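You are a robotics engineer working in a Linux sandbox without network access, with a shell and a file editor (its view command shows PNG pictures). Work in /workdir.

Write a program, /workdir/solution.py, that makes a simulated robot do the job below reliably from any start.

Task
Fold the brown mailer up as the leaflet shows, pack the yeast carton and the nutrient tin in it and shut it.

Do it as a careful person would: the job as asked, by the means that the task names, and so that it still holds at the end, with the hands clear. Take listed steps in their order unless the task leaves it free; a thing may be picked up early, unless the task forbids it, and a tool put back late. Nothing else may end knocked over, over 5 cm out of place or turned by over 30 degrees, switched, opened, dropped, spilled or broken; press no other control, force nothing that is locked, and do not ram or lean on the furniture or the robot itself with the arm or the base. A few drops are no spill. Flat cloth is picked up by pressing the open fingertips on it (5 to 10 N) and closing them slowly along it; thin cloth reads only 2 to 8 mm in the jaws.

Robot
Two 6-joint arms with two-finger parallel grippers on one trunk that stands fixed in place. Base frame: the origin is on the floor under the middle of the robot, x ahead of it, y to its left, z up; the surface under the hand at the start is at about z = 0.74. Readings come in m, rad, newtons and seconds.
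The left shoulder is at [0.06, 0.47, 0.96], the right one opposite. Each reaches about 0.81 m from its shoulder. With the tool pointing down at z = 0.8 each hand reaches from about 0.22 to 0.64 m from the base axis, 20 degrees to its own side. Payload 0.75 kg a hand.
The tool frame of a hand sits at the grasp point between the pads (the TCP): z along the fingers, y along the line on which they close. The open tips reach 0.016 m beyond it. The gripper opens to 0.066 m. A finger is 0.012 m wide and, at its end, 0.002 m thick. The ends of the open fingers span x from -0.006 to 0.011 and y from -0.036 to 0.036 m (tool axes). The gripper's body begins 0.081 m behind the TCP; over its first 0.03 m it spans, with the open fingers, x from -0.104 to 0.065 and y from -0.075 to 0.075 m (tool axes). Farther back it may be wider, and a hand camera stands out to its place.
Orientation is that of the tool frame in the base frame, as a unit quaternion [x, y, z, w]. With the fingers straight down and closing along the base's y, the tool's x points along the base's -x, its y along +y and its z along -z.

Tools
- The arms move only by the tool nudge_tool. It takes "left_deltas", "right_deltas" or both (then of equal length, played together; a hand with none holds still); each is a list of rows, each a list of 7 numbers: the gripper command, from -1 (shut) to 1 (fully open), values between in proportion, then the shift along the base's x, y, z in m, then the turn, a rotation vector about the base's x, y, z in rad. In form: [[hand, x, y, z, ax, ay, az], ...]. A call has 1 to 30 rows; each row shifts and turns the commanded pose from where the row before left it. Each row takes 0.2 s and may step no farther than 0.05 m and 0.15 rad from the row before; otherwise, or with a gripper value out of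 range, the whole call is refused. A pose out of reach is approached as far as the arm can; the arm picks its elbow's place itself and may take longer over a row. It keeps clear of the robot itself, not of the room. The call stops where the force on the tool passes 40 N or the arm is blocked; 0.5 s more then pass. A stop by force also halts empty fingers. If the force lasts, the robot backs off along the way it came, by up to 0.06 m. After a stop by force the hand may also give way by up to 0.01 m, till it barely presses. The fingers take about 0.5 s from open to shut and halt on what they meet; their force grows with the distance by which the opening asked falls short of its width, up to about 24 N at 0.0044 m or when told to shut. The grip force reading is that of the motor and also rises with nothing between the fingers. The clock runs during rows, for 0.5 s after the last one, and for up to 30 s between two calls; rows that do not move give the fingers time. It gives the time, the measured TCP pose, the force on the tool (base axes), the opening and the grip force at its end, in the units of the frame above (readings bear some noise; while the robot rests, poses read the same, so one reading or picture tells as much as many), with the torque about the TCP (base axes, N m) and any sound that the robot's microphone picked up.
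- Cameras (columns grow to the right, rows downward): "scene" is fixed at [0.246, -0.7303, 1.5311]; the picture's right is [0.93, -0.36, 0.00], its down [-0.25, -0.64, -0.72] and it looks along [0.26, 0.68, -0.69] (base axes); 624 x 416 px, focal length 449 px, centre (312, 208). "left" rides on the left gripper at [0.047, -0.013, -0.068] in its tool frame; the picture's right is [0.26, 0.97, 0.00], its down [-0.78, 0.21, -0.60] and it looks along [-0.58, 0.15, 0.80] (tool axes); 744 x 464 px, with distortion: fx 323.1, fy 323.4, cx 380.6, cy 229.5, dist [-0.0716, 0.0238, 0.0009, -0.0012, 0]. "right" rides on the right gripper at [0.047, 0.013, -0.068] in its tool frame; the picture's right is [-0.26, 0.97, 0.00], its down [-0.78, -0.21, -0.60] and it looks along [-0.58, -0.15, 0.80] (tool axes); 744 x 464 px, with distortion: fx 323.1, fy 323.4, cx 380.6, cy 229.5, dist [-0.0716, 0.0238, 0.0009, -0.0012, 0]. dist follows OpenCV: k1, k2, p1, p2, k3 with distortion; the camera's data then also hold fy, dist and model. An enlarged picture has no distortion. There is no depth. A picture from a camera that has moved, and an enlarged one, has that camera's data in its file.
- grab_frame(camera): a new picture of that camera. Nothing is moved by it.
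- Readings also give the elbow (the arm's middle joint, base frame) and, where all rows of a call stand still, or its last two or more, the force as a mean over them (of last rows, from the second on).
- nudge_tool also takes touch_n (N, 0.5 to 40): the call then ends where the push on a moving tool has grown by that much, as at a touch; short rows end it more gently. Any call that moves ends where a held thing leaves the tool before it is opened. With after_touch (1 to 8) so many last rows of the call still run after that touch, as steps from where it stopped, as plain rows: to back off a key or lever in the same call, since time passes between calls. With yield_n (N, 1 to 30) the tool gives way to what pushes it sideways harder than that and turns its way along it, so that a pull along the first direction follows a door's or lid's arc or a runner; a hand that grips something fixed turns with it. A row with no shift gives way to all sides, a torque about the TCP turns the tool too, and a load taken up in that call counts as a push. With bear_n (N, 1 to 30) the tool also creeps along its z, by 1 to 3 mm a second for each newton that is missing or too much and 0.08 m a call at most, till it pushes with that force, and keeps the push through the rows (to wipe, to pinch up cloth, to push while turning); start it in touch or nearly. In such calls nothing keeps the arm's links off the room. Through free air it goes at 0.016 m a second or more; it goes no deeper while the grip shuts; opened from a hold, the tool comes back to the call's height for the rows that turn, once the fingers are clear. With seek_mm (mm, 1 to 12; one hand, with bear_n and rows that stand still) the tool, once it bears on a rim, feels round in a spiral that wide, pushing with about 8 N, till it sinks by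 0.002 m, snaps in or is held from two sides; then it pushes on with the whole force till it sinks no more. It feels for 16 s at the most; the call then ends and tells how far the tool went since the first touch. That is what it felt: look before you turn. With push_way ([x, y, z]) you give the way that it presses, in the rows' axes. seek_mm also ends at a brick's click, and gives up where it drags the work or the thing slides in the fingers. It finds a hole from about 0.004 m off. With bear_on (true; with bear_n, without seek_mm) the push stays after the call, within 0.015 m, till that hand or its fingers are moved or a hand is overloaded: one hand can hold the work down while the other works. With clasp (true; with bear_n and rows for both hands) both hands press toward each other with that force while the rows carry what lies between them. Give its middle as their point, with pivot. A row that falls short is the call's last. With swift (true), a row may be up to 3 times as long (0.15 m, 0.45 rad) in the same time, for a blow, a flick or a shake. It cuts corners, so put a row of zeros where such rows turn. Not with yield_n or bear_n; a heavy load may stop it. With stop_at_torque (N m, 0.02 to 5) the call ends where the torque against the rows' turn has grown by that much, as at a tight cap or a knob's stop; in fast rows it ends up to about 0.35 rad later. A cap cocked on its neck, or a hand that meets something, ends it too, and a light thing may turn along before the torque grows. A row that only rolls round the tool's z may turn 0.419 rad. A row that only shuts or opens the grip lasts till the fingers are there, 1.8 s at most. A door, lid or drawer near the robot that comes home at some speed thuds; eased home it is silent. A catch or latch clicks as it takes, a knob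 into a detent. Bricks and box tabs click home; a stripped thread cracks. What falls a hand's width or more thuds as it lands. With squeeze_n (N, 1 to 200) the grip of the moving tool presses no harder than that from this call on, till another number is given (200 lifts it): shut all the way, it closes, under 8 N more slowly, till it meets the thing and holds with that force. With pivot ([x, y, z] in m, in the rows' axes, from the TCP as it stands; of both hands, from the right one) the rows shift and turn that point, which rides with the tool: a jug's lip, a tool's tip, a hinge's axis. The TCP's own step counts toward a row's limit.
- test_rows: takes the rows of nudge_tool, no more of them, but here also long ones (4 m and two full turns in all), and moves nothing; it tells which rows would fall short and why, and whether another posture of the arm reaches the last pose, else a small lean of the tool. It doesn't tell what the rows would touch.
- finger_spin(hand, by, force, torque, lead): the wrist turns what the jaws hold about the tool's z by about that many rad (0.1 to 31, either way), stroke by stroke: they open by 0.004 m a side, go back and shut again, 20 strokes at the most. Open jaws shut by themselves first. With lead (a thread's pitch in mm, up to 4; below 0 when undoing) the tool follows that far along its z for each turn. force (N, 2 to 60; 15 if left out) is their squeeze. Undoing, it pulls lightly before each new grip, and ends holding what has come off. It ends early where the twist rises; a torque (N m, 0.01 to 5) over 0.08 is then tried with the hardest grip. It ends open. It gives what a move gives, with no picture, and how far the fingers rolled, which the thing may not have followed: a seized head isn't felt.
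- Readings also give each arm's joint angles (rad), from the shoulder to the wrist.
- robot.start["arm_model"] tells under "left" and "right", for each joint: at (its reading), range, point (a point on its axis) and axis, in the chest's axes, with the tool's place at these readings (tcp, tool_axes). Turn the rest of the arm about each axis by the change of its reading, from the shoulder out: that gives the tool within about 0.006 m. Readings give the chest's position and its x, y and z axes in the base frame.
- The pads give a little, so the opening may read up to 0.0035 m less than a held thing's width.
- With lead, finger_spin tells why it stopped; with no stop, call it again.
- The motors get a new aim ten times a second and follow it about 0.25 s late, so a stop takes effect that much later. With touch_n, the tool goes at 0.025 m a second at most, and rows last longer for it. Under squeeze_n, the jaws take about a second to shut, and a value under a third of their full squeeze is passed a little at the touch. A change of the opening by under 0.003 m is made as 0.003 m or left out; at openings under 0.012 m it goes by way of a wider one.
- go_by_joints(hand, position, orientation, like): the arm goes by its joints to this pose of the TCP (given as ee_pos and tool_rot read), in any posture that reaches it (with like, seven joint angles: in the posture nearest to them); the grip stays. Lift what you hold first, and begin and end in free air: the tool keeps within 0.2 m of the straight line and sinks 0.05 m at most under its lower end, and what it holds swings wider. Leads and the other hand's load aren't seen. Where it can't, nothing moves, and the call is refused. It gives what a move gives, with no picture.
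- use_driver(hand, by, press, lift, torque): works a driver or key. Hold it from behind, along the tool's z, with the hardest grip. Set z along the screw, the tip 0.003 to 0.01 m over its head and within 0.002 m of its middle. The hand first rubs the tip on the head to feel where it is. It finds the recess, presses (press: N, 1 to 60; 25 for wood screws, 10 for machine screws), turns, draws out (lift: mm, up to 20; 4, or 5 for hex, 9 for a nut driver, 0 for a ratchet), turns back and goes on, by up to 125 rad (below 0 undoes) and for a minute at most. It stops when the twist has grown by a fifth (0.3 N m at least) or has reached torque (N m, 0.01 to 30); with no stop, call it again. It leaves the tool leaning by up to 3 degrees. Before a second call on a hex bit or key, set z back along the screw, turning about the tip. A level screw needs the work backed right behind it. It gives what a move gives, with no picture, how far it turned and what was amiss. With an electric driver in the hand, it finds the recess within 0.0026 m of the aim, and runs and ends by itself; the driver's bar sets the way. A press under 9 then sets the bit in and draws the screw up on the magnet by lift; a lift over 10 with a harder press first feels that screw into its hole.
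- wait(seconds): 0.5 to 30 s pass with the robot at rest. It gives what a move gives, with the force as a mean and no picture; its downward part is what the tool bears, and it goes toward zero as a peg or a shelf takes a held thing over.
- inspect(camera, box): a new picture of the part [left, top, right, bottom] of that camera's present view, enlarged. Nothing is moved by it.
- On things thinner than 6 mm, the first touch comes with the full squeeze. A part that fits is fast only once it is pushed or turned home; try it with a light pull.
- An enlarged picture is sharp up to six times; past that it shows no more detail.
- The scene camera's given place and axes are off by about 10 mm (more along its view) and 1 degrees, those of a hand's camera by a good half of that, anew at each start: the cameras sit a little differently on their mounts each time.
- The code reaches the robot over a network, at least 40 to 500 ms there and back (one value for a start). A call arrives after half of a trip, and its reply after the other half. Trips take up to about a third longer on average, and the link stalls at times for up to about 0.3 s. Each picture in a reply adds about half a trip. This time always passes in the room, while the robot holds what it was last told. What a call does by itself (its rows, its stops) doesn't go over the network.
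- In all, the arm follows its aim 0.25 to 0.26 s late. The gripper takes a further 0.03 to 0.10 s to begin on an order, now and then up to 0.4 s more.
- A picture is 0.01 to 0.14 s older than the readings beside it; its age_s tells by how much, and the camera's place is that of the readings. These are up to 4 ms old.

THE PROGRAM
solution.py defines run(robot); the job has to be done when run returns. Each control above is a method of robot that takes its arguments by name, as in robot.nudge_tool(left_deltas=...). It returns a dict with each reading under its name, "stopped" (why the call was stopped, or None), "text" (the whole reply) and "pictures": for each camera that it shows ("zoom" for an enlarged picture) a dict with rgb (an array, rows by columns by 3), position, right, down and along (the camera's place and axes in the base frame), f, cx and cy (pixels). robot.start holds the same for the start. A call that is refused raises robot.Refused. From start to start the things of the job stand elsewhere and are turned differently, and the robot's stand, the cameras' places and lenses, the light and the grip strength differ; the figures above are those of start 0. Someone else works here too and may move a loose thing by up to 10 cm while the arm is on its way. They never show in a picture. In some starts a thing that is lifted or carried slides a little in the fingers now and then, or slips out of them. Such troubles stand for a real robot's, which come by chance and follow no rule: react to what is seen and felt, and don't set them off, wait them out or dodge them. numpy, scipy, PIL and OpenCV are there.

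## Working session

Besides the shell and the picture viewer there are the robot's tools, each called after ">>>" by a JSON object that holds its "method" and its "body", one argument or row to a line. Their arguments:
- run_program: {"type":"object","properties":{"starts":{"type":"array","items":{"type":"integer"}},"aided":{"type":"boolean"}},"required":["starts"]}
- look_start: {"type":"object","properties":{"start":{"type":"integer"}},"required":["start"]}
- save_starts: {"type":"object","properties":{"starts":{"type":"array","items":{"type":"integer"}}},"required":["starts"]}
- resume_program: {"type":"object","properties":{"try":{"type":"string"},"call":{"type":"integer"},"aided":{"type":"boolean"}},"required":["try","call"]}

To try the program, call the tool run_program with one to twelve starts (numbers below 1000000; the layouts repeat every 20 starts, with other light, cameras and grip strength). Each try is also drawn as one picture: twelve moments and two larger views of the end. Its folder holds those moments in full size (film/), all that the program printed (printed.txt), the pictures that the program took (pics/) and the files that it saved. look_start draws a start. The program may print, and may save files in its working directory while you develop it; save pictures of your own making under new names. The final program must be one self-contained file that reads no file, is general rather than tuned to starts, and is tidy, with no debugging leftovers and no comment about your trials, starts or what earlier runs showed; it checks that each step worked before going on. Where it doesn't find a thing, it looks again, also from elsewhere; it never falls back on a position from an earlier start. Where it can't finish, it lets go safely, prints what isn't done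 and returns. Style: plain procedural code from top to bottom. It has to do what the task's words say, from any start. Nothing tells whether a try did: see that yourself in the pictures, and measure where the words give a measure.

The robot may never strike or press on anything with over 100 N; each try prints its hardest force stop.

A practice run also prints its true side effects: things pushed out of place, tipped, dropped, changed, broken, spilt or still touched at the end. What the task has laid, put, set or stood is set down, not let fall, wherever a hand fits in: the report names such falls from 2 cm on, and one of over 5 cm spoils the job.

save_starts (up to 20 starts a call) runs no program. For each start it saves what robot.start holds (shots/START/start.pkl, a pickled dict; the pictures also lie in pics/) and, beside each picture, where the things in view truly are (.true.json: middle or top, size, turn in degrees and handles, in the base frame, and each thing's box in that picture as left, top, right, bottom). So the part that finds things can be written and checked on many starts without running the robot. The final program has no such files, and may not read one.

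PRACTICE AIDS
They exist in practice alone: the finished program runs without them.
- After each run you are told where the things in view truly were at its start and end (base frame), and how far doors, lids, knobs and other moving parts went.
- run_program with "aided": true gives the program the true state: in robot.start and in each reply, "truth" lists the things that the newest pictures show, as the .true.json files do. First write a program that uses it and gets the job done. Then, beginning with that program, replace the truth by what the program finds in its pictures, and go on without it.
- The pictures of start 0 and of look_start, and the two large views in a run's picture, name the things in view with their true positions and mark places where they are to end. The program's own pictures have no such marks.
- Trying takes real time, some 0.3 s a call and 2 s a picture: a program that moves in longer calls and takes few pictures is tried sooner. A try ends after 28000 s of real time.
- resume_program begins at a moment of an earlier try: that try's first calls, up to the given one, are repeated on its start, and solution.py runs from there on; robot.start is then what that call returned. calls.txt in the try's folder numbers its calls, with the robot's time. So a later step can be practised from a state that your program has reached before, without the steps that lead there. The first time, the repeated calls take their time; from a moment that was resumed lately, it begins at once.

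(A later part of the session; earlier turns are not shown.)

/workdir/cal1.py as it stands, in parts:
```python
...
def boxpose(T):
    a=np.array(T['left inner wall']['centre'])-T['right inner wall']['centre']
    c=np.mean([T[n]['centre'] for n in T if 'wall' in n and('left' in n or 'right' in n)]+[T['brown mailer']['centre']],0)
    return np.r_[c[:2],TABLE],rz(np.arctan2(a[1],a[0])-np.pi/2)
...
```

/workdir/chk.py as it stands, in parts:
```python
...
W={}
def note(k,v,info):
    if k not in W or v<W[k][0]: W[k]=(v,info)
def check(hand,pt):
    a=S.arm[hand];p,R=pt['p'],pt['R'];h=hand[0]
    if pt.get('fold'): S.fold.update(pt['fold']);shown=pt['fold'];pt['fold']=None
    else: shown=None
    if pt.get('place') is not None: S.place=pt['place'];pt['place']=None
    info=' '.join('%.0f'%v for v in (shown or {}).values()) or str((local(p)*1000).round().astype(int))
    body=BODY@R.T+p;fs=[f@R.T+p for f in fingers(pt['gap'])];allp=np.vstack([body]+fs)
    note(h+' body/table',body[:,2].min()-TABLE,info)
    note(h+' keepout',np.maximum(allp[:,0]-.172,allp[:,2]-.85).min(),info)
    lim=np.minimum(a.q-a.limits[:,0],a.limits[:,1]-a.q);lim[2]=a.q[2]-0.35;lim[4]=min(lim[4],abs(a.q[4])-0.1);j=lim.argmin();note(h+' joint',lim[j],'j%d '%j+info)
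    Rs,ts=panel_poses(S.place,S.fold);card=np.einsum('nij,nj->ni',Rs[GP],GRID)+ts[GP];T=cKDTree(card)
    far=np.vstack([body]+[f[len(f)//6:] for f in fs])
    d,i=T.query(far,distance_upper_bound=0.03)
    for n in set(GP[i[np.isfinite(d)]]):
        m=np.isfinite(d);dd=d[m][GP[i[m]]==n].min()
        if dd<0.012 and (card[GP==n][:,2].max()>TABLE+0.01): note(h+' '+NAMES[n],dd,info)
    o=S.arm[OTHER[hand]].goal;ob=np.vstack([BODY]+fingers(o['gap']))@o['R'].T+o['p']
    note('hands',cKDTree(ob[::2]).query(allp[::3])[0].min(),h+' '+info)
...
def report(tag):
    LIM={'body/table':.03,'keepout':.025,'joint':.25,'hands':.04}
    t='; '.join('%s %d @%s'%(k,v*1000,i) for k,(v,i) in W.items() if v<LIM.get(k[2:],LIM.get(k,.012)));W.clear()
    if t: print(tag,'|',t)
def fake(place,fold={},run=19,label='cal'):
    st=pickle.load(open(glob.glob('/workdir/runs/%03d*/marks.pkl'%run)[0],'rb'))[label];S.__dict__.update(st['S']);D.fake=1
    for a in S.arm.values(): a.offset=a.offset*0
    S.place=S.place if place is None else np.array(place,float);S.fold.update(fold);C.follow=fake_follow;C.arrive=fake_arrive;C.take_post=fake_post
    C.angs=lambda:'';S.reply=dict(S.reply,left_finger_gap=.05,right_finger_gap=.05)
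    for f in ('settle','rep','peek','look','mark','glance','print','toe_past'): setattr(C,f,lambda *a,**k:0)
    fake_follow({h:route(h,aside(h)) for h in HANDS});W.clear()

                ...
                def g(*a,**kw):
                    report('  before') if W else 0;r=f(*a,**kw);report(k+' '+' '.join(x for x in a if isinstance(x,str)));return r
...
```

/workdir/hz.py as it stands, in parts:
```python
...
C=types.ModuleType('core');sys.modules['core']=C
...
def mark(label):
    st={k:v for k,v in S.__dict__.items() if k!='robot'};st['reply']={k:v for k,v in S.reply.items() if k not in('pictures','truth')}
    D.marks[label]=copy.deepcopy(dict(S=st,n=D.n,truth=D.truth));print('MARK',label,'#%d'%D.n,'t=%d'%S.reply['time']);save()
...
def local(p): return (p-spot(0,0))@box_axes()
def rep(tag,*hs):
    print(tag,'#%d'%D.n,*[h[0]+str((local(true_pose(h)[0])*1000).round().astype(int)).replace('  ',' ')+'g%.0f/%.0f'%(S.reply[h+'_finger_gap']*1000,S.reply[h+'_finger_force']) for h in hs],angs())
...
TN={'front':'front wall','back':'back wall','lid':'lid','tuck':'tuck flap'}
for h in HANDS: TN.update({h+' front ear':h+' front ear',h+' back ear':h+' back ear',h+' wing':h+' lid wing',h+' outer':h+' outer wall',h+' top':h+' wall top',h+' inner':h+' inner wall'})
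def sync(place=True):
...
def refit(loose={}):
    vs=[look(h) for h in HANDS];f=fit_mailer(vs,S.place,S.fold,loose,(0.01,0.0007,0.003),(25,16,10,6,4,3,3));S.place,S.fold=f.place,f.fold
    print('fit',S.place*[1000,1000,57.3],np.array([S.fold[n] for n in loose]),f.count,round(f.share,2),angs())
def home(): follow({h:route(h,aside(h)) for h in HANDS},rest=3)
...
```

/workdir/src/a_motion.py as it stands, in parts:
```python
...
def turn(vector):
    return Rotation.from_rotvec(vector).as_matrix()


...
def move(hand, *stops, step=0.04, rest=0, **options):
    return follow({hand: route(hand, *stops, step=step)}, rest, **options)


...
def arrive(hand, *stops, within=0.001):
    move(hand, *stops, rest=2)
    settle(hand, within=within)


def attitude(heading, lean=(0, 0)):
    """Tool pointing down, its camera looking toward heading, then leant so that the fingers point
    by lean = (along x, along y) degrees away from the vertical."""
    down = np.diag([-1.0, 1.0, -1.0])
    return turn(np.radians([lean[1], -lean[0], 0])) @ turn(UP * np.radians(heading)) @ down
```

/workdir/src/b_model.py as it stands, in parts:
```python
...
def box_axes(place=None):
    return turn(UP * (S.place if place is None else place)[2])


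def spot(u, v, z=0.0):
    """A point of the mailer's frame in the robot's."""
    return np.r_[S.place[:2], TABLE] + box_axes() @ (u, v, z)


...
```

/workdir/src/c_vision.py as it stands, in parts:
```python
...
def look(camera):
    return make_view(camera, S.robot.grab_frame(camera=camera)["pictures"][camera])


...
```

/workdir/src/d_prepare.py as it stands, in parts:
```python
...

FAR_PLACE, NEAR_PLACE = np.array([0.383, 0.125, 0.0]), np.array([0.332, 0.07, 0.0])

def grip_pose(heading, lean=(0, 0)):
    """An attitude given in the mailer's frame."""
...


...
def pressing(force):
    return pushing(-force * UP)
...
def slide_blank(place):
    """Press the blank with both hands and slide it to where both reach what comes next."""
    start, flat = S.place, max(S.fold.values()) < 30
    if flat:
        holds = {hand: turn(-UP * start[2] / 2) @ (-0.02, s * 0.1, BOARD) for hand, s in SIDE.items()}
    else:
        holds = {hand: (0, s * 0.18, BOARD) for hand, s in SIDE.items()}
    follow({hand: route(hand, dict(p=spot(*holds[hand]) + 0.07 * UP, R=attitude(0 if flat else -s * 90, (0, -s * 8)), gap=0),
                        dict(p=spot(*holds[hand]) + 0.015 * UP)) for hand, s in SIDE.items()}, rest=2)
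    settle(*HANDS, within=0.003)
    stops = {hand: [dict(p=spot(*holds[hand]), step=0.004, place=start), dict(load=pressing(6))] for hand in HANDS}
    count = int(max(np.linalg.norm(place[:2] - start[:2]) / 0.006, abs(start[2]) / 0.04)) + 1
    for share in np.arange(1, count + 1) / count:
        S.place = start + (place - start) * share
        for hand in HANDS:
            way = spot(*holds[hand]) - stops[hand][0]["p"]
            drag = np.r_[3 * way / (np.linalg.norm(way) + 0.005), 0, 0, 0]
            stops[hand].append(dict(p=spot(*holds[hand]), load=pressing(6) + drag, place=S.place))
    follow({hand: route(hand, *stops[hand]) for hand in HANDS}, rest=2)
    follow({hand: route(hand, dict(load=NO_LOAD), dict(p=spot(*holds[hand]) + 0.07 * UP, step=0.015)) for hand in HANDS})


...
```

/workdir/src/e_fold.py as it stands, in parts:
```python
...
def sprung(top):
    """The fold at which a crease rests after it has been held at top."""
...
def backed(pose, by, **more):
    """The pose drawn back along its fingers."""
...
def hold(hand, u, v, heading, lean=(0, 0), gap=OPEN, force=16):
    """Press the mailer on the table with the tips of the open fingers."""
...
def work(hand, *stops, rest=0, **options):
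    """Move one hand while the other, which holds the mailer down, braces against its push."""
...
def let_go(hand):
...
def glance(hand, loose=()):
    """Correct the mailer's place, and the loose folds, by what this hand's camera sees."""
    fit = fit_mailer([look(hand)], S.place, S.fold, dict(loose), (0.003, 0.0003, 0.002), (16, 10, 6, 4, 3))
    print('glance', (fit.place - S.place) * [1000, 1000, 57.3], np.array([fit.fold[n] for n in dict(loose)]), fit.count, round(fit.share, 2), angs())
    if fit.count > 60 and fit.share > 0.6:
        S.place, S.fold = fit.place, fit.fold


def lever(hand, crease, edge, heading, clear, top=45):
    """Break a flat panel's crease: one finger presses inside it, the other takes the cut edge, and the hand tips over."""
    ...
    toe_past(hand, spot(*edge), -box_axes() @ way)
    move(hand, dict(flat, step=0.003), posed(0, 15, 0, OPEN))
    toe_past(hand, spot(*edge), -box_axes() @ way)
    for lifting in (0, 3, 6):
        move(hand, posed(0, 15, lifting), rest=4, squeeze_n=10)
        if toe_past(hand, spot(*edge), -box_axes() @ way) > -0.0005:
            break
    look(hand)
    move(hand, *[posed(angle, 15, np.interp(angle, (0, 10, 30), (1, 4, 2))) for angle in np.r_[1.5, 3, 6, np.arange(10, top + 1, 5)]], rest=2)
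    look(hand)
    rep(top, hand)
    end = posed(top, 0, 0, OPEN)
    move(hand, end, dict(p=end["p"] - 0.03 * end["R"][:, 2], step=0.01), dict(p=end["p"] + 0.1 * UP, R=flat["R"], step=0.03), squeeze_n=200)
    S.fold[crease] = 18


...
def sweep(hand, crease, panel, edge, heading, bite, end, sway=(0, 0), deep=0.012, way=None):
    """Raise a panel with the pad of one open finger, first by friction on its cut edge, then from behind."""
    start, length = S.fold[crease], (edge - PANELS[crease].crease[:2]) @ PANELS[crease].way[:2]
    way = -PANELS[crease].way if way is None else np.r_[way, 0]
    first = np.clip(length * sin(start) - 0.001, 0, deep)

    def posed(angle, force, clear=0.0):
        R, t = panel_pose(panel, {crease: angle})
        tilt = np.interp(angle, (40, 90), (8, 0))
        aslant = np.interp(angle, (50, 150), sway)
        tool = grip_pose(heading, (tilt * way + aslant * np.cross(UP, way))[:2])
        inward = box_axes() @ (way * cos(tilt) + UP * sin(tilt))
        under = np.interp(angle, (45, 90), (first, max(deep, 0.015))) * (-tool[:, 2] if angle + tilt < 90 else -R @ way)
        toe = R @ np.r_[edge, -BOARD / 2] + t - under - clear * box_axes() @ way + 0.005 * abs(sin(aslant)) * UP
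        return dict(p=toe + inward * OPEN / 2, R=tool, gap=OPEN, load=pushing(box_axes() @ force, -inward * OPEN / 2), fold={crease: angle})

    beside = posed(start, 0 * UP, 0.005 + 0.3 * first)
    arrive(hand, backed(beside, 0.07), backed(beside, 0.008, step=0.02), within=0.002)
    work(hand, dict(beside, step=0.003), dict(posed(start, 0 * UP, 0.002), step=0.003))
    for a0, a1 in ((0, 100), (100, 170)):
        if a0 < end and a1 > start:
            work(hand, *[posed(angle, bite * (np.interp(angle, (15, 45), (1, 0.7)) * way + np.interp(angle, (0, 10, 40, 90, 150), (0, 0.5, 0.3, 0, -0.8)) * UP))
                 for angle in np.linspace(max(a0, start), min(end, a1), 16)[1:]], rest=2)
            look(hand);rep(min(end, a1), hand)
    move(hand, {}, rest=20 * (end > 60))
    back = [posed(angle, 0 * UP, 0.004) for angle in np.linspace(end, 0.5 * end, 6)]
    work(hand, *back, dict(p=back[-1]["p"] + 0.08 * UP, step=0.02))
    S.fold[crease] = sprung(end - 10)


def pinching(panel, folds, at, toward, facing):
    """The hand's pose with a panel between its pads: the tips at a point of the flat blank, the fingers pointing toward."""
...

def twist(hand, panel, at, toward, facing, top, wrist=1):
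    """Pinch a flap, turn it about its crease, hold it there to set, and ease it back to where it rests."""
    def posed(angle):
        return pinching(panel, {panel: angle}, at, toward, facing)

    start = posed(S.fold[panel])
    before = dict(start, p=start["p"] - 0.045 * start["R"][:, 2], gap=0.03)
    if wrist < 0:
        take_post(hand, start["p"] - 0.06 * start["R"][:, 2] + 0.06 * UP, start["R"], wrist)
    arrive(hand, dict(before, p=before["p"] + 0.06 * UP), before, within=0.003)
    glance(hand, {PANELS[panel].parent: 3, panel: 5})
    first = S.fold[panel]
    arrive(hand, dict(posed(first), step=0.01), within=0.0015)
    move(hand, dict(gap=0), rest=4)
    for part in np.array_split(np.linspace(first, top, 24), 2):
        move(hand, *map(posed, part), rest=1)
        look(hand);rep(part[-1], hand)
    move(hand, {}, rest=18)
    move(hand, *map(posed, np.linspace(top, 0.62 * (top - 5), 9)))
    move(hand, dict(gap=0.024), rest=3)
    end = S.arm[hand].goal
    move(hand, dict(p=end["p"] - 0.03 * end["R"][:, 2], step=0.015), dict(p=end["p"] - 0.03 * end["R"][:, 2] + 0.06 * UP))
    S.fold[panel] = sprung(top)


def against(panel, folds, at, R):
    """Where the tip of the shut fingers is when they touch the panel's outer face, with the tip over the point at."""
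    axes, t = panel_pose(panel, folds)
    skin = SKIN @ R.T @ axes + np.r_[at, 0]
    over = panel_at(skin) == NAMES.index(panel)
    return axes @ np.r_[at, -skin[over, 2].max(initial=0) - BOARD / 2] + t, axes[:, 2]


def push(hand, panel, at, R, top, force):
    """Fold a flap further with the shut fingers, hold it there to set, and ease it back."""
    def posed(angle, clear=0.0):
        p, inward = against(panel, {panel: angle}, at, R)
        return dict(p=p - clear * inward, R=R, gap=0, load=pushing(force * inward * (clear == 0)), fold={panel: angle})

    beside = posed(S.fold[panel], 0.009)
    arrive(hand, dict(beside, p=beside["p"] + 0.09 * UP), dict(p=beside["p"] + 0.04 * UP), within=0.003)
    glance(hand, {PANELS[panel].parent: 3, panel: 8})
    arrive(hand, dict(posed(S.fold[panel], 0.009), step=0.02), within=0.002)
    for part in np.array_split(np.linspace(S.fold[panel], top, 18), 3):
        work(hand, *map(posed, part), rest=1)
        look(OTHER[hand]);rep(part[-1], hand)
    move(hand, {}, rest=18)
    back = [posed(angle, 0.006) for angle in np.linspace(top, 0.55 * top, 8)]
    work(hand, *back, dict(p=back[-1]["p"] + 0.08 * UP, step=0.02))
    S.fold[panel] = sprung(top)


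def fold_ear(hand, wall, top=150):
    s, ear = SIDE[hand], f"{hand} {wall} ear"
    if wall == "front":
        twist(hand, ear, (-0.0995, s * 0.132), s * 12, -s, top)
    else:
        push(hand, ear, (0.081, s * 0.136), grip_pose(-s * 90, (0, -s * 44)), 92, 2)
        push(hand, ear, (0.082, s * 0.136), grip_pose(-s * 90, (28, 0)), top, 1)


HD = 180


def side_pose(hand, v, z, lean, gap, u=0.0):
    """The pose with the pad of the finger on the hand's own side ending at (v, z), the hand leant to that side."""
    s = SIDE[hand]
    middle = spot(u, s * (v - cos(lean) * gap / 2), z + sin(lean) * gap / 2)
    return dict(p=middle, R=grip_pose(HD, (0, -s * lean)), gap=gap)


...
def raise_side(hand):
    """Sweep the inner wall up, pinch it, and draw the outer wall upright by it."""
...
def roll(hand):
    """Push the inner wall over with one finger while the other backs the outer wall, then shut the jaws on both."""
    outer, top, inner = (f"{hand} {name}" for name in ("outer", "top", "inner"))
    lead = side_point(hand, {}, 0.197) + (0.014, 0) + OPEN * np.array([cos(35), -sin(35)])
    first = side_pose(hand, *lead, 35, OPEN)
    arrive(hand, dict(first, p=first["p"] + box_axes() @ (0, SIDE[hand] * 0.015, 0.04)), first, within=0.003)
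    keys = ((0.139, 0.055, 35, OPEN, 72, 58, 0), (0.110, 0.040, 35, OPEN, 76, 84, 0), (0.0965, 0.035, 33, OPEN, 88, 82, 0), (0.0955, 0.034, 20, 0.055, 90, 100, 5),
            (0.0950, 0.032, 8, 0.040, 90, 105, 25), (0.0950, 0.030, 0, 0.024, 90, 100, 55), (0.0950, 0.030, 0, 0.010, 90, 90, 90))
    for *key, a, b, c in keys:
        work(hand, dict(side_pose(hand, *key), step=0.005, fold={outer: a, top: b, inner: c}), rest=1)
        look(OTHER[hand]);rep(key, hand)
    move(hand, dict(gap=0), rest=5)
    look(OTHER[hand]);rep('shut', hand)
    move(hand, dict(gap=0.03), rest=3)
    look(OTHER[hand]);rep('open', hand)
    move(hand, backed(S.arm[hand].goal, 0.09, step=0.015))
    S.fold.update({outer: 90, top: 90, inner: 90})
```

```bash
cd /workdir && python3 - <<'E'
s=open('src/e_fold.py').read()
s=s.replace("HD = 180\n\n\n","").replace("def side_pose(hand, v, z, lean, gap, u=0.0):","def side_pose(hand, v, z, lean, gap):").replace("middle = spot(u, s *","middle = spot(-0.028, s *").replace("grip_pose(HD, (0, -s * lean))","grip_pose(0, (0, -s * lean))")
s=s.replace("(0.0950, 0.032, 8, 0.040, 90, 105, 25), (0.0950, 0.030, 0, 0.024, 90, 100, 55), (0.0950, 0.030, 0, 0.010, 90, 90, 90)","(0.0950, 0.033, 13, 0.040, 90, 105, 25), (0.0950, 0.032, 6, 0.024, 90, 100, 55), (0.0950, 0.032, 0, 0.013, 90, 90, 85)")
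open('src/e_fold.py','w').write(s)
s=open('chk.py').read()
s=s.replace("W={}\n","""W={}
def plane(a,b,t):
    a,b,t=(np.array(x) for x in (a,b,t));g=np.linspace(0,1,60);return cKDTree((a+g[:,None,None]*(b-a)+g[None,:,None]*(t-a)).reshape(-1,3))
LEAF={'leaf7':plane((.404,-.205,.74),(.542,-.6,.74),(.542,-.157,.996)),'leaf3':plane((.477,-.11,.74),(.553,-.51,.74),(.617,-.083,1.007))}
""")
s=s.replace("    lim=np.minimum","    for k,t in LEAF.items(): note(h+' '+k,t.query(allp[::3],distance_upper_bound=.05)[0].min(),info)\n    lim=np.minimum")
s=s.replace("LIM={'body/table':.03,'keepout':.025,'joint':.25,'hands':.04}","LIM={'body/table':.025,'keepout':.025,'joint':.25,'hands':.03,'leaf7':.03,'leaf3':.03}")
open('chk.py','w').write(s)
E
cat > t5.py <<'E'
from chk import *
for hd,u,ln in ((90,0.015,0),(135,0.01,0),(110,0.012,4),(-60,0.012,4)):
  for h in HANDS:
    s=SIDE[h];o=OTHER[h]
    fake((0.35,0.09,0),{'front':84,'back':80,'lid':4})
    S.fold.update({h+' top':15,'back':78,'front':80});S.fold.update({a+' '+b+' ear':85 for a in HANDS for b in ('front','back')})
    if h=='right': S.fold.update({'left outer':90,'left top':90,'left inner':90})
    C.hold(o,u,-s*0.035,s*hd if hd!=90 else -s*90,(ln,s*12),0);report('%d hold '%hd+h)
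    C.raise_side(h);report('raise')
    C.roll(h);report('roll')
E
python3 t5.py | sed -E 's/[lr] (left|right) (outer|inner|top|front ear) [0-9]+ @[^;]*;? ?//g'
```

```text
90 hold left | r joint 186 @j1 [ 15 -35   4]; r tuck 1 @[ 15 -50  77]; r lid 0 @[ 15 -35  11]; r right wing 1 @[ 15 -46  61]
raise | r joint 186 @j1 [ 15 -35   4]; r lid 0 @[ 15 -35   4]
roll | hands 8 @l 90 90 85; r joint 186 @j1 [ 15 -35   4]; r lid 0 @[ 15 -35   4]; l left wing 9 @90 105 25; l lid 9 @90 90 85; 
90 hold right | l tuck 1 @[15 50 77]; l lid 0 @[15 35 11]; l left wing 1 @[15 46 61]; 
raise | l lid 0 @[15 35  4]; 
roll | hands 8 @r 90 90 85; l lid 0 @[15 35  4]; r right wing 9 @90 105 25; r lid 9 @90 90 85; 
135 hold left | r joint 198 @j1 [ 10 -35   4]; r right wing 4 @[ 10 -35   4]; r lid 1 @[ 10 -35   4]
raise | hands 16 @r [ 10 -35   4]; r joint 198 @j1 [ 10 -35   4]; r lid 1 @[ 10 -35   4]; r right wing 4 @[ 10 -35   4]
roll | hands 0 @r [ 10 -35   4]; r joint 198 @j1 [ 10 -35   4]; r lid 1 @[ 10 -35   4]; r right wing 4 @[ 10 -35   4]; l left wing 9 @90 105 25; l lid 9 @90 90 85; 
135 hold right | l left wing 4 @[10 35  4]; l lid 1 @[10 35  4]; 
raise | hands 15 @l [10 35  4]; l lid 1 @[10 35  4]; l left wing 4 @[10 35  4]; 
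roll | hands 0 @r 90 90 85; l lid 1 @[10 35  4]; l left wing 4 @[10 35  4]; r right wing 9 @90 105 25; r lid 9 @90 90 85; 
110 hold left | r joint 226 @j1 [ 12 -35   4]; r lid 0 @[ 12 -35   4]
raise | hands 15 @r [ 12 -35   4]; r joint 226 @j1 [ 12 -35   4]; r lid 0 @[ 12 -35   4]
roll | hands 0 @r [ 12 -35   4]; r joint 226 @j1 [ 12 -35   4]; r lid 0 @[ 12 -35   4]; l left wing 9 @90 105 25; l lid 9 @90 90 85; 
110 hold right | l lid 0 @[12 35  4]; 
raise | hands 15 @l [12 35  4]; l lid 0 @[12 35  4]; 
roll | hands 0 @l [12 35  4]; l lid 0 @[12 35  4]; r right wing 9 @90 105 25; r lid 9 @90 90 85; 
-60 hold left | r joint 227 @j1 [ 12 -35   4]; r lid 2 @[ 12 -35   4]; r right wing 4 @[ 12 -35  14]
raise | r joint 227 @j1 [ 12 -35   4]; r lid 2 @[ 12 -35   4]; r right wing 5 @[ 12 -35   4]
roll | hands 6 @l 90 90 85; r joint 227 @j1 [ 12 -35   4]; r lid 2 @[ 12 -35   4]; r right wing 5 @[ 12 -35   4]; l left wing 9 @90 105 25; l lid 9 @90 90 85; 
-60 hold right | l lid 2 @[12 35  4]; l left wing 4 @[12 35 14]; 
raise | l lid 2 @[12 35  4]; l left wing 5 @[12 35  4]; 
roll | hands 9 @r 90 90 85; l lid 2 @[12 35  4]; l left wing 5 @[12 35  4]; r right wing 9 @90 105 25; r lid 9 @90 90 85; 
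```

```bash
cd /workdir && python3 - <<'E'
s=open('src/e_fold.py').read()
a=s.index("def twist");b=s.index("def against")
s=s[:a]+'''def pinch(hand, panel, at, toward, facing, loose):
    """Take a standing panel between the pads."""
    start = pinching(panel, {}, at, toward, facing)
    before = backed(start, 0.045, gap=0.03)
    arrive(hand, dict(before, p=before["p"] + 0.06 * UP), before, within=0.003)
    glance(hand, loose)
    arrive(hand, dict(pinching(panel, {}, at, toward, facing), step=0.01), within=0.0015)
    move(hand, dict(gap=0), rest=4)


def unpinch(hand):
    move(hand, dict(load=NO_LOAD), dict(gap=0.024), rest=3)
    free = backed(S.arm[hand].goal, 0.035)
    move(hand, dict(free, step=0.015), dict(p=free["p"] + 0.06 * UP))


def twist(hand, panel, at, toward, facing, top):
    """Pinch a flap, turn it about its crease, hold it there to set, and ease it back to where it rests."""
    def posed(angle):
        return pinching(panel, {panel: angle}, at, toward, facing)

    pinch(hand, panel, at, toward, facing, {PANELS[panel].parent: 3, panel: 5})
    move(hand, *map(posed, np.linspace(S.fold[panel], top, 24)), rest=18)
    rep(top, hand)
    move(hand, *map(posed, np.linspace(top, sprung(top), 9)))
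    unpinch(hand)
    S.fold[panel] = sprung(top)


def hold_front(hand):
    """Hold the tray down by its front wall, which is set upright by it."""
    grip = (-0.097, SIDE[hand] * 0.04), -SIDE[hand] * 28, -SIDE[hand]
    pinch(hand, "front", *grip, {"front": 4})
    move(hand, dict(pinching("front", {"front": 88}, *grip), step=0.004), dict(load=pressing(12)))


'''+s[b:]
s=s.replace("    return dict(p=middle, R=grip_pose(0, (0, -s * lean)), gap=gap)","    return dict(p=middle, R=box_axes() @ turn((0, np.radians(-10 * (hand == \"right\")), 0)) @ attitude(0, (0, -s * lean)), gap=gap)")
open('src/e_fold.py','w').write(s)
E
cat > t5.py <<'E'
from chk import *
for pl in ((0.35,0.09,0),(0.345,0.11,0)):
  for h in HANDS:
    s=SIDE[h];o=OTHER[h]
    fake(pl,{'front':84,'back':80,'lid':4})
    C.move(h,dict(R=grip_pose(-s*100)))
    C.lever(h,h+' top',(-0.012,s*0.2187),180,0.0015,46);report('lever '+h)
    S.fold.update({h+' top':15,o+' top':15});home()
    C.hold(o,0.0,-s*0.135,s*90,(0,s*20),0.05);report('hold')
    C.fold_ear(h,'back');report('back ear');C.fold_ear(h,'front');report('front ear');C.let_go(o);home();W.clear()
    S.fold.update({h+' top':15,'back':72,'front':80});S.fold.update({a+' '+b+' ear':85 for a in HANDS for b in ('front','back')})
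    if h=='right': S.fold.update({'left outer':90,'left top':90,'left inner':90,'back':88})
    C.hold_front(o);report('hold '+h)
    C.raise_side(h);report('raise')
    C.roll(h);report('roll')
E
python3 t5.py | sed -E 's/[lr] (left|right) (outer|inner|top|front ear|back ear) [0-9]+ @[^;]*;? ?//g'
```

```text
Traceback (most recent call last):
  File "/workdir/t5.py", line 8, in <module>
    S.fold.update({h+' top':15,o+' top':15});home()
                                             ~~~~^^
  File "/workdir/hz.py", line 82, in home
    def home(): follow({h:route(h,aside(h)) for h in HANDS},rest=3)
                ~~~~~~^^^^^^^^^^^^^^^^^^^^^^^^^^^^^^^^^^^^^^^^^^^^^
  File "/workdir/src/a_motion.py", line 168, in follow
    S.reply = S.robot.nudge_tool(**{hand + "_deltas": own[first:first + 30] for hand, own in rows.items()}, **options)
              ^^^^^^^^^^^^^^^^^^
AttributeError: 'NoneType' object has no attribute 'nudge_tool'
```

```bash
cd /workdir && sed -i 's/^def home(): follow(/def home(): C.follow(/' hz.py && cat > flt.sh <<'E'
#!/bin/bash
sed -E 's/[lr] (left|right) (outer|inner|top|front ear|back ear) [0-9]+ @[^;]*;? ?//g' | grep -v '| *$'
E
chmod +x flt.sh; python3 t5.py | ./flt.sh
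```

```text
back ear | l AIR left wing 2 @[ 84 140 110]; hands 24 @l 150; l left wing 8 @0; 
front ear | l front 3 @150
hold left | r keepout 18 @[-70 -48  52]; r front 0 @[-68 -40  36]
raise | r front 0 @[-63 -40  37]
roll | r front 0 @[-63 -40  37]; 
lever right | r joint -133 @j1 46; r REACH -1000 @[ -12.  -164.6   41.5]{'right top': 46}
back ear | r AIR right wing 4 @[  84 -141  109]; r leaf7 1 @0; r leaf3 8 @0; hands 24 @l [  0 135   5]; r right wing 8 @0; 
front ear | r joint 229 @j5 [ -65 -132   39]; r front 3 @150
hold right | l keepout 18 @[-70  48  52]; l joint 75 @j4 [-68  40  36]; l front 0 @[-68  40  36]
raise | l joint 249 @j4 [-63  40  37]; l front 0 @[-63  40  37]; r tuck 2 @92 3
roll | r joint 171 @j4 76 84 0; l joint 249 @j4 [-63  40  37]; l front 0 @[-63  40  37]; r right wing 2 @90 100 5; r lid 5 @90 90 85; r tuck 8 @90 100 55; 
back ear | l AIR left wing 2 @[ 83 139 110]; l joint 248 @j4 54; hands 24 @l 150; l left wing 8 @0; 
front ear | l keepout 22 @[-66 130  48]; l front 3 @150
hold left | r keepout 13 @[-68 -40  36]; r front 0 @[-68 -40  36]
raise | r front 0 @[-63 -40  37]
roll | r front 0 @[-63 -40  37]; 
lever right | r joint -28 @j1 40; r REACH -1000 @[ -12.  -177.4   25.3]{'right top': np.float64(45.0)}
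back ear | r leaf7 3 @0; r leaf3 9 @0; r joint 177 @j1 150; hands 24 @l [  0 135   5]; r right wing 8 @0; 
front ear | r keepout 22 @[ -66 -130   48]; r joint 217 @j5 [ -65 -132   39]; r front 3 @150
hold right | l keepout 13 @[-68  40  36]; l joint 86 @j4 [-68  40  36]; l front 0 @[-68  40  36]
raise | l joint 248 @j4 [-63  40  37]; l front 0 @[-63  40  37]; r tuck 2 @92 3
roll | r joint 172 @j4 72 58 0; l joint 248 @j4 [-63  40  37]; l front 0 @[-63  40  37]; r right wing 2 @90 100 5; r lid 5 @90 90 85; r tuck 8 @90 100 55; 
```

```bash
cd /workdir && python3 - <<'E'
s=open('chk.py').read()
s=s.replace("    for k,t in LEAF.items(): note(h+' '+k,t.query(allp[::3],distance_upper_bound=.05)[0].min(),info)\n","    for k,t in LEAF.items():\n        d=t.query(allp[::3],distance_upper_bound=.05)[0];note(h+' '+k,d.min(),info+str((((allp[::3][d.argmin()]-p)@R)*1000).round().astype(int))+str((local(p)*1000).round().astype(int)))\n")
open('chk.py','w').write(s)
s=open('src/e_fold.py').read()
s=s.replace('''def pinch(hand, panel, at, toward, facing, loose):
    """Take a standing panel between the pads."""
    start = pinching(panel, {}, at, toward, facing)
    before = backed(start, 0.045, gap=0.03)
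''','''def pinch(hand, panel, at, toward, facing, loose, as_if={}):
    """Take a standing panel between the pads, the hand turned as if the folds were as given."""
    R = pinching(panel, as_if, at, toward, facing)["R"]
    before = backed(dict(pinching(panel, {}, at, toward, facing), R=R), 0.045, gap=0.03)
''')
s=s.replace("dict(pinching(panel, {}, at, toward, facing), step=0.01)","dict(pinching(panel, {}, at, toward, facing), R=R, step=0.01)")
s=s.replace('''*grip, {"front": 4})''','''*grip, {"front": 4}, {"front": 92})''').replace('{"front": 88}','{"front": 90}')
open('src/e_fold.py','w').write(s)
E
cat > t6.py <<'E'
from chk import *
for pl in ((0.345,0.11,0),(0.33,0.11,0.15)):
    h='right';s=-1;o='left'
    fake(pl,{'front':84,'back':75,'lid':4})
    C.fold_ear(h,'back');report('back ear')
E
python3 t6.py | ./flt.sh
```

```text
back ear | r AIR right wing 1 @[  93 -136  103]; r leaf7 1 @0[  25  -40 -195][  93 -136   13]; r leaf3 4 @0[  18  -75 -104][  93 -136   13]; r joint 176 @j1 150; r right wing 8 @0; 
back ear | r AIR right wing 1 @[  93 -136  103]; r leaf7 1 @0[  33  -33 -250][  93 -136   13]; r leaf3 3 @0[  18  -75 -125][  84 -136   15]; r joint 224 @j1 150; r right wing 8 @0; 
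```

```bash
cd /workdir && python3 - <<'E'
s=open('src/d_prepare.py').read()
s=s.replace("(0, s * 0.18, BOARD)","(-0.015, s * 0.135, BOARD)")
s=s.replace("FAR_PLACE, NEAR_PLACE = np.array([0.383, 0.125, 0.0]), np.array([0.332, 0.07, 0.0])","NEAR_PLACE, FAR_PLACE, LEFT_PLACE, MID_PLACE = np.array([(0.332, 0.07, 0), (0.383, 0.125, 0), (0.33, 0.15, 0), (0.36, 0.09, 0)])")
open('src/d_prepare.py','w').write(s)
s=open('src/e_fold.py').read()
s=s.replace("grip_pose(-s * 90, (28, 0)), top, 1)","grip_pose(-s * 90, (25, 14 * (hand == \"right\"))), top, 1)")
s=s.replace('''    beside = posed(S.fold[panel], 0.009)
    arrive(hand, dict(beside, p=beside["p"] + 0.09 * UP), dict(p=beside["p"] + 0.04 * UP), within=0.003)
''','''    beside = backed(posed(S.fold[panel], 0.009), 0.04)
    arrive(hand, dict(beside, p=beside["p"] + 0.06 * UP), beside, within=0.003)
''')
s=s.replace('''    for part in np.array_split(np.linspace(S.fold[panel], top, 18), 3):
        work(hand, *map(posed, part), rest=1)
        look(OTHER[hand]);rep(part[-1], hand)
    move(hand, {}, rest=18)
''','''    work(hand, *map(posed, np.linspace(S.fold[panel], top, 18)), rest=18)
''')
s=s.replace('''    work(hand, *back, dict(p=back[-1]["p"] + 0.08 * UP, step=0.02))
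    S.fold[panel] = sprung(top)''','''    free = backed(back[-1], 0.04, step=0.02)
    work(hand, *back, free, dict(p=free["p"] + 0.06 * UP))
    S.fold[panel] = sprung(top)''')
s=s.replace("    look(hand)\n    move(hand, *[posed(angle, 15,","    move(hand, *[posed(angle, 15,")
open('src/e_fold.py','w').write(s)
E
cat > solution.py <<'E'
import sys,re; sys.path.insert(0,'/workdir')
from hz import *
W={'front':3,'back':5,'lid':2}
@guarded
def run(robot):
    start(robot,38,'walls')
    slide_blank(NEAR_PLACE);home();refit(W)
    for h in HANDS:
        move(h,dict(R=grip_pose(-SIDE[h]*100)))
        lever(h,h+' top',(-0.012,SIDE[h]*0.2187),180,0.0015,48);home()
    sync(0);refit();mark('levered')
    for h,w,pl in (('left','back',None),('right','back',LEFT_PLACE),('right','front',MID_PLACE),('left','front',None)):
        s=SIDE[h]
        if pl is not None: slide_blank(pl);home();refit(W)
        hold(OTHER[h],0.0,-s*0.135,s*90,(0,s*20),0.05)
        fold_ear(h,w)
        let_go(OTHER[h]);home();sync(0);refit(W)
        if S.fold[h+' '+w+' ear']<50: return
    mark('ears')
    hold_front('right');raise_side('left');sync(0);mark('raised');roll('left');unpinch('right');home();sync(0);mark('left')
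E
python3 chk.py | ./flt.sh
```

```text
lever right right top | r joint -12 @j1 48; 
push left left back ear | hands 24 @l 150; l left wing 2 @54
push right right back ear | r leaf7 21 @-1[  40  -40 -218][  93 -136   14]; r leaf3 29 @-1[  18  -75 -125][  93 -136   14]; 
push right right back ear | r joint 224 @j1 150; 
twist right right front ear | r joint 227 @j5 [ -67 -132   39]; r front 3 @150
twist left left front ear | l front 3 @150
  before | r front 0 @90
raise_side left | r front 0 @[-62 -40  37]
roll left | r front 0 @[-62 -40  37]; l left wing 4 @90 100 5; l lid 6 @90 90 85; l tuck 9 @90 100 55; 
left | r front 0 @[-62 -40  37]
```

```bash
cd /workdir; ls; wc -l src/*.py hz.py chk.py; cat solution.py
```

```text
__pycache__
ba.py
cal1.py
cal2.py
chk.py
dev.py
fitj.py
fitj2.py
fitj3.py
flt.sh
hz.py
kin.py
lg.py
pics
rect.py
runs
sh.sh
shots
solution.py
src
start0
t1.py
t2.py
t3.py
t4.py
t5.py
t6.py
t7.py
tools_sheet.py
top.py
v
vis.py
  205 src/a_motion.py
  110 src/b_model.py
  196 src/c_vision.py
   74 src/d_prepare.py
  307 src/e_fold.py
   92 hz.py
   88 chk.py
 1072 total
import sys,re; sys.path.insert(0,'/workdir')
from hz import *
W={'front':3,'back':5,'lid':2}
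@guarded
def run(robot):
    start(robot,38,'walls')
    slide_blank(NEAR_PLACE);home();refit(W)
    for h in HANDS:
        move(h,dict(R=grip_pose(-SIDE[h]*100)))
        lever(h,h+' top',(-0.012,SIDE[h]*0.2187),180,0.0015,48);home()
    sync(0);refit();mark('levered')
    for h,w,pl in (('left','back',None),('right','back',LEFT_PLACE),('right','front',MID_PLACE),('left','front',None)):
        s=SIDE[h]
        if pl is not None: slide_blank(pl);home();refit(W)
        hold(OTHER[h],0.0,-s*0.135,s*90,(0,s*20),0.05)
        fold_ear(h,w)
        let_go(OTHER[h]);home();sync(0);refit(W)
        if S.fold[h+' '+w+' ear']<50: return
    mark('ears')
    hold_front('right');raise_side('left');sync(0);mark('raised');roll('left');unpinch('right');home();sync(0);mark('left')
```

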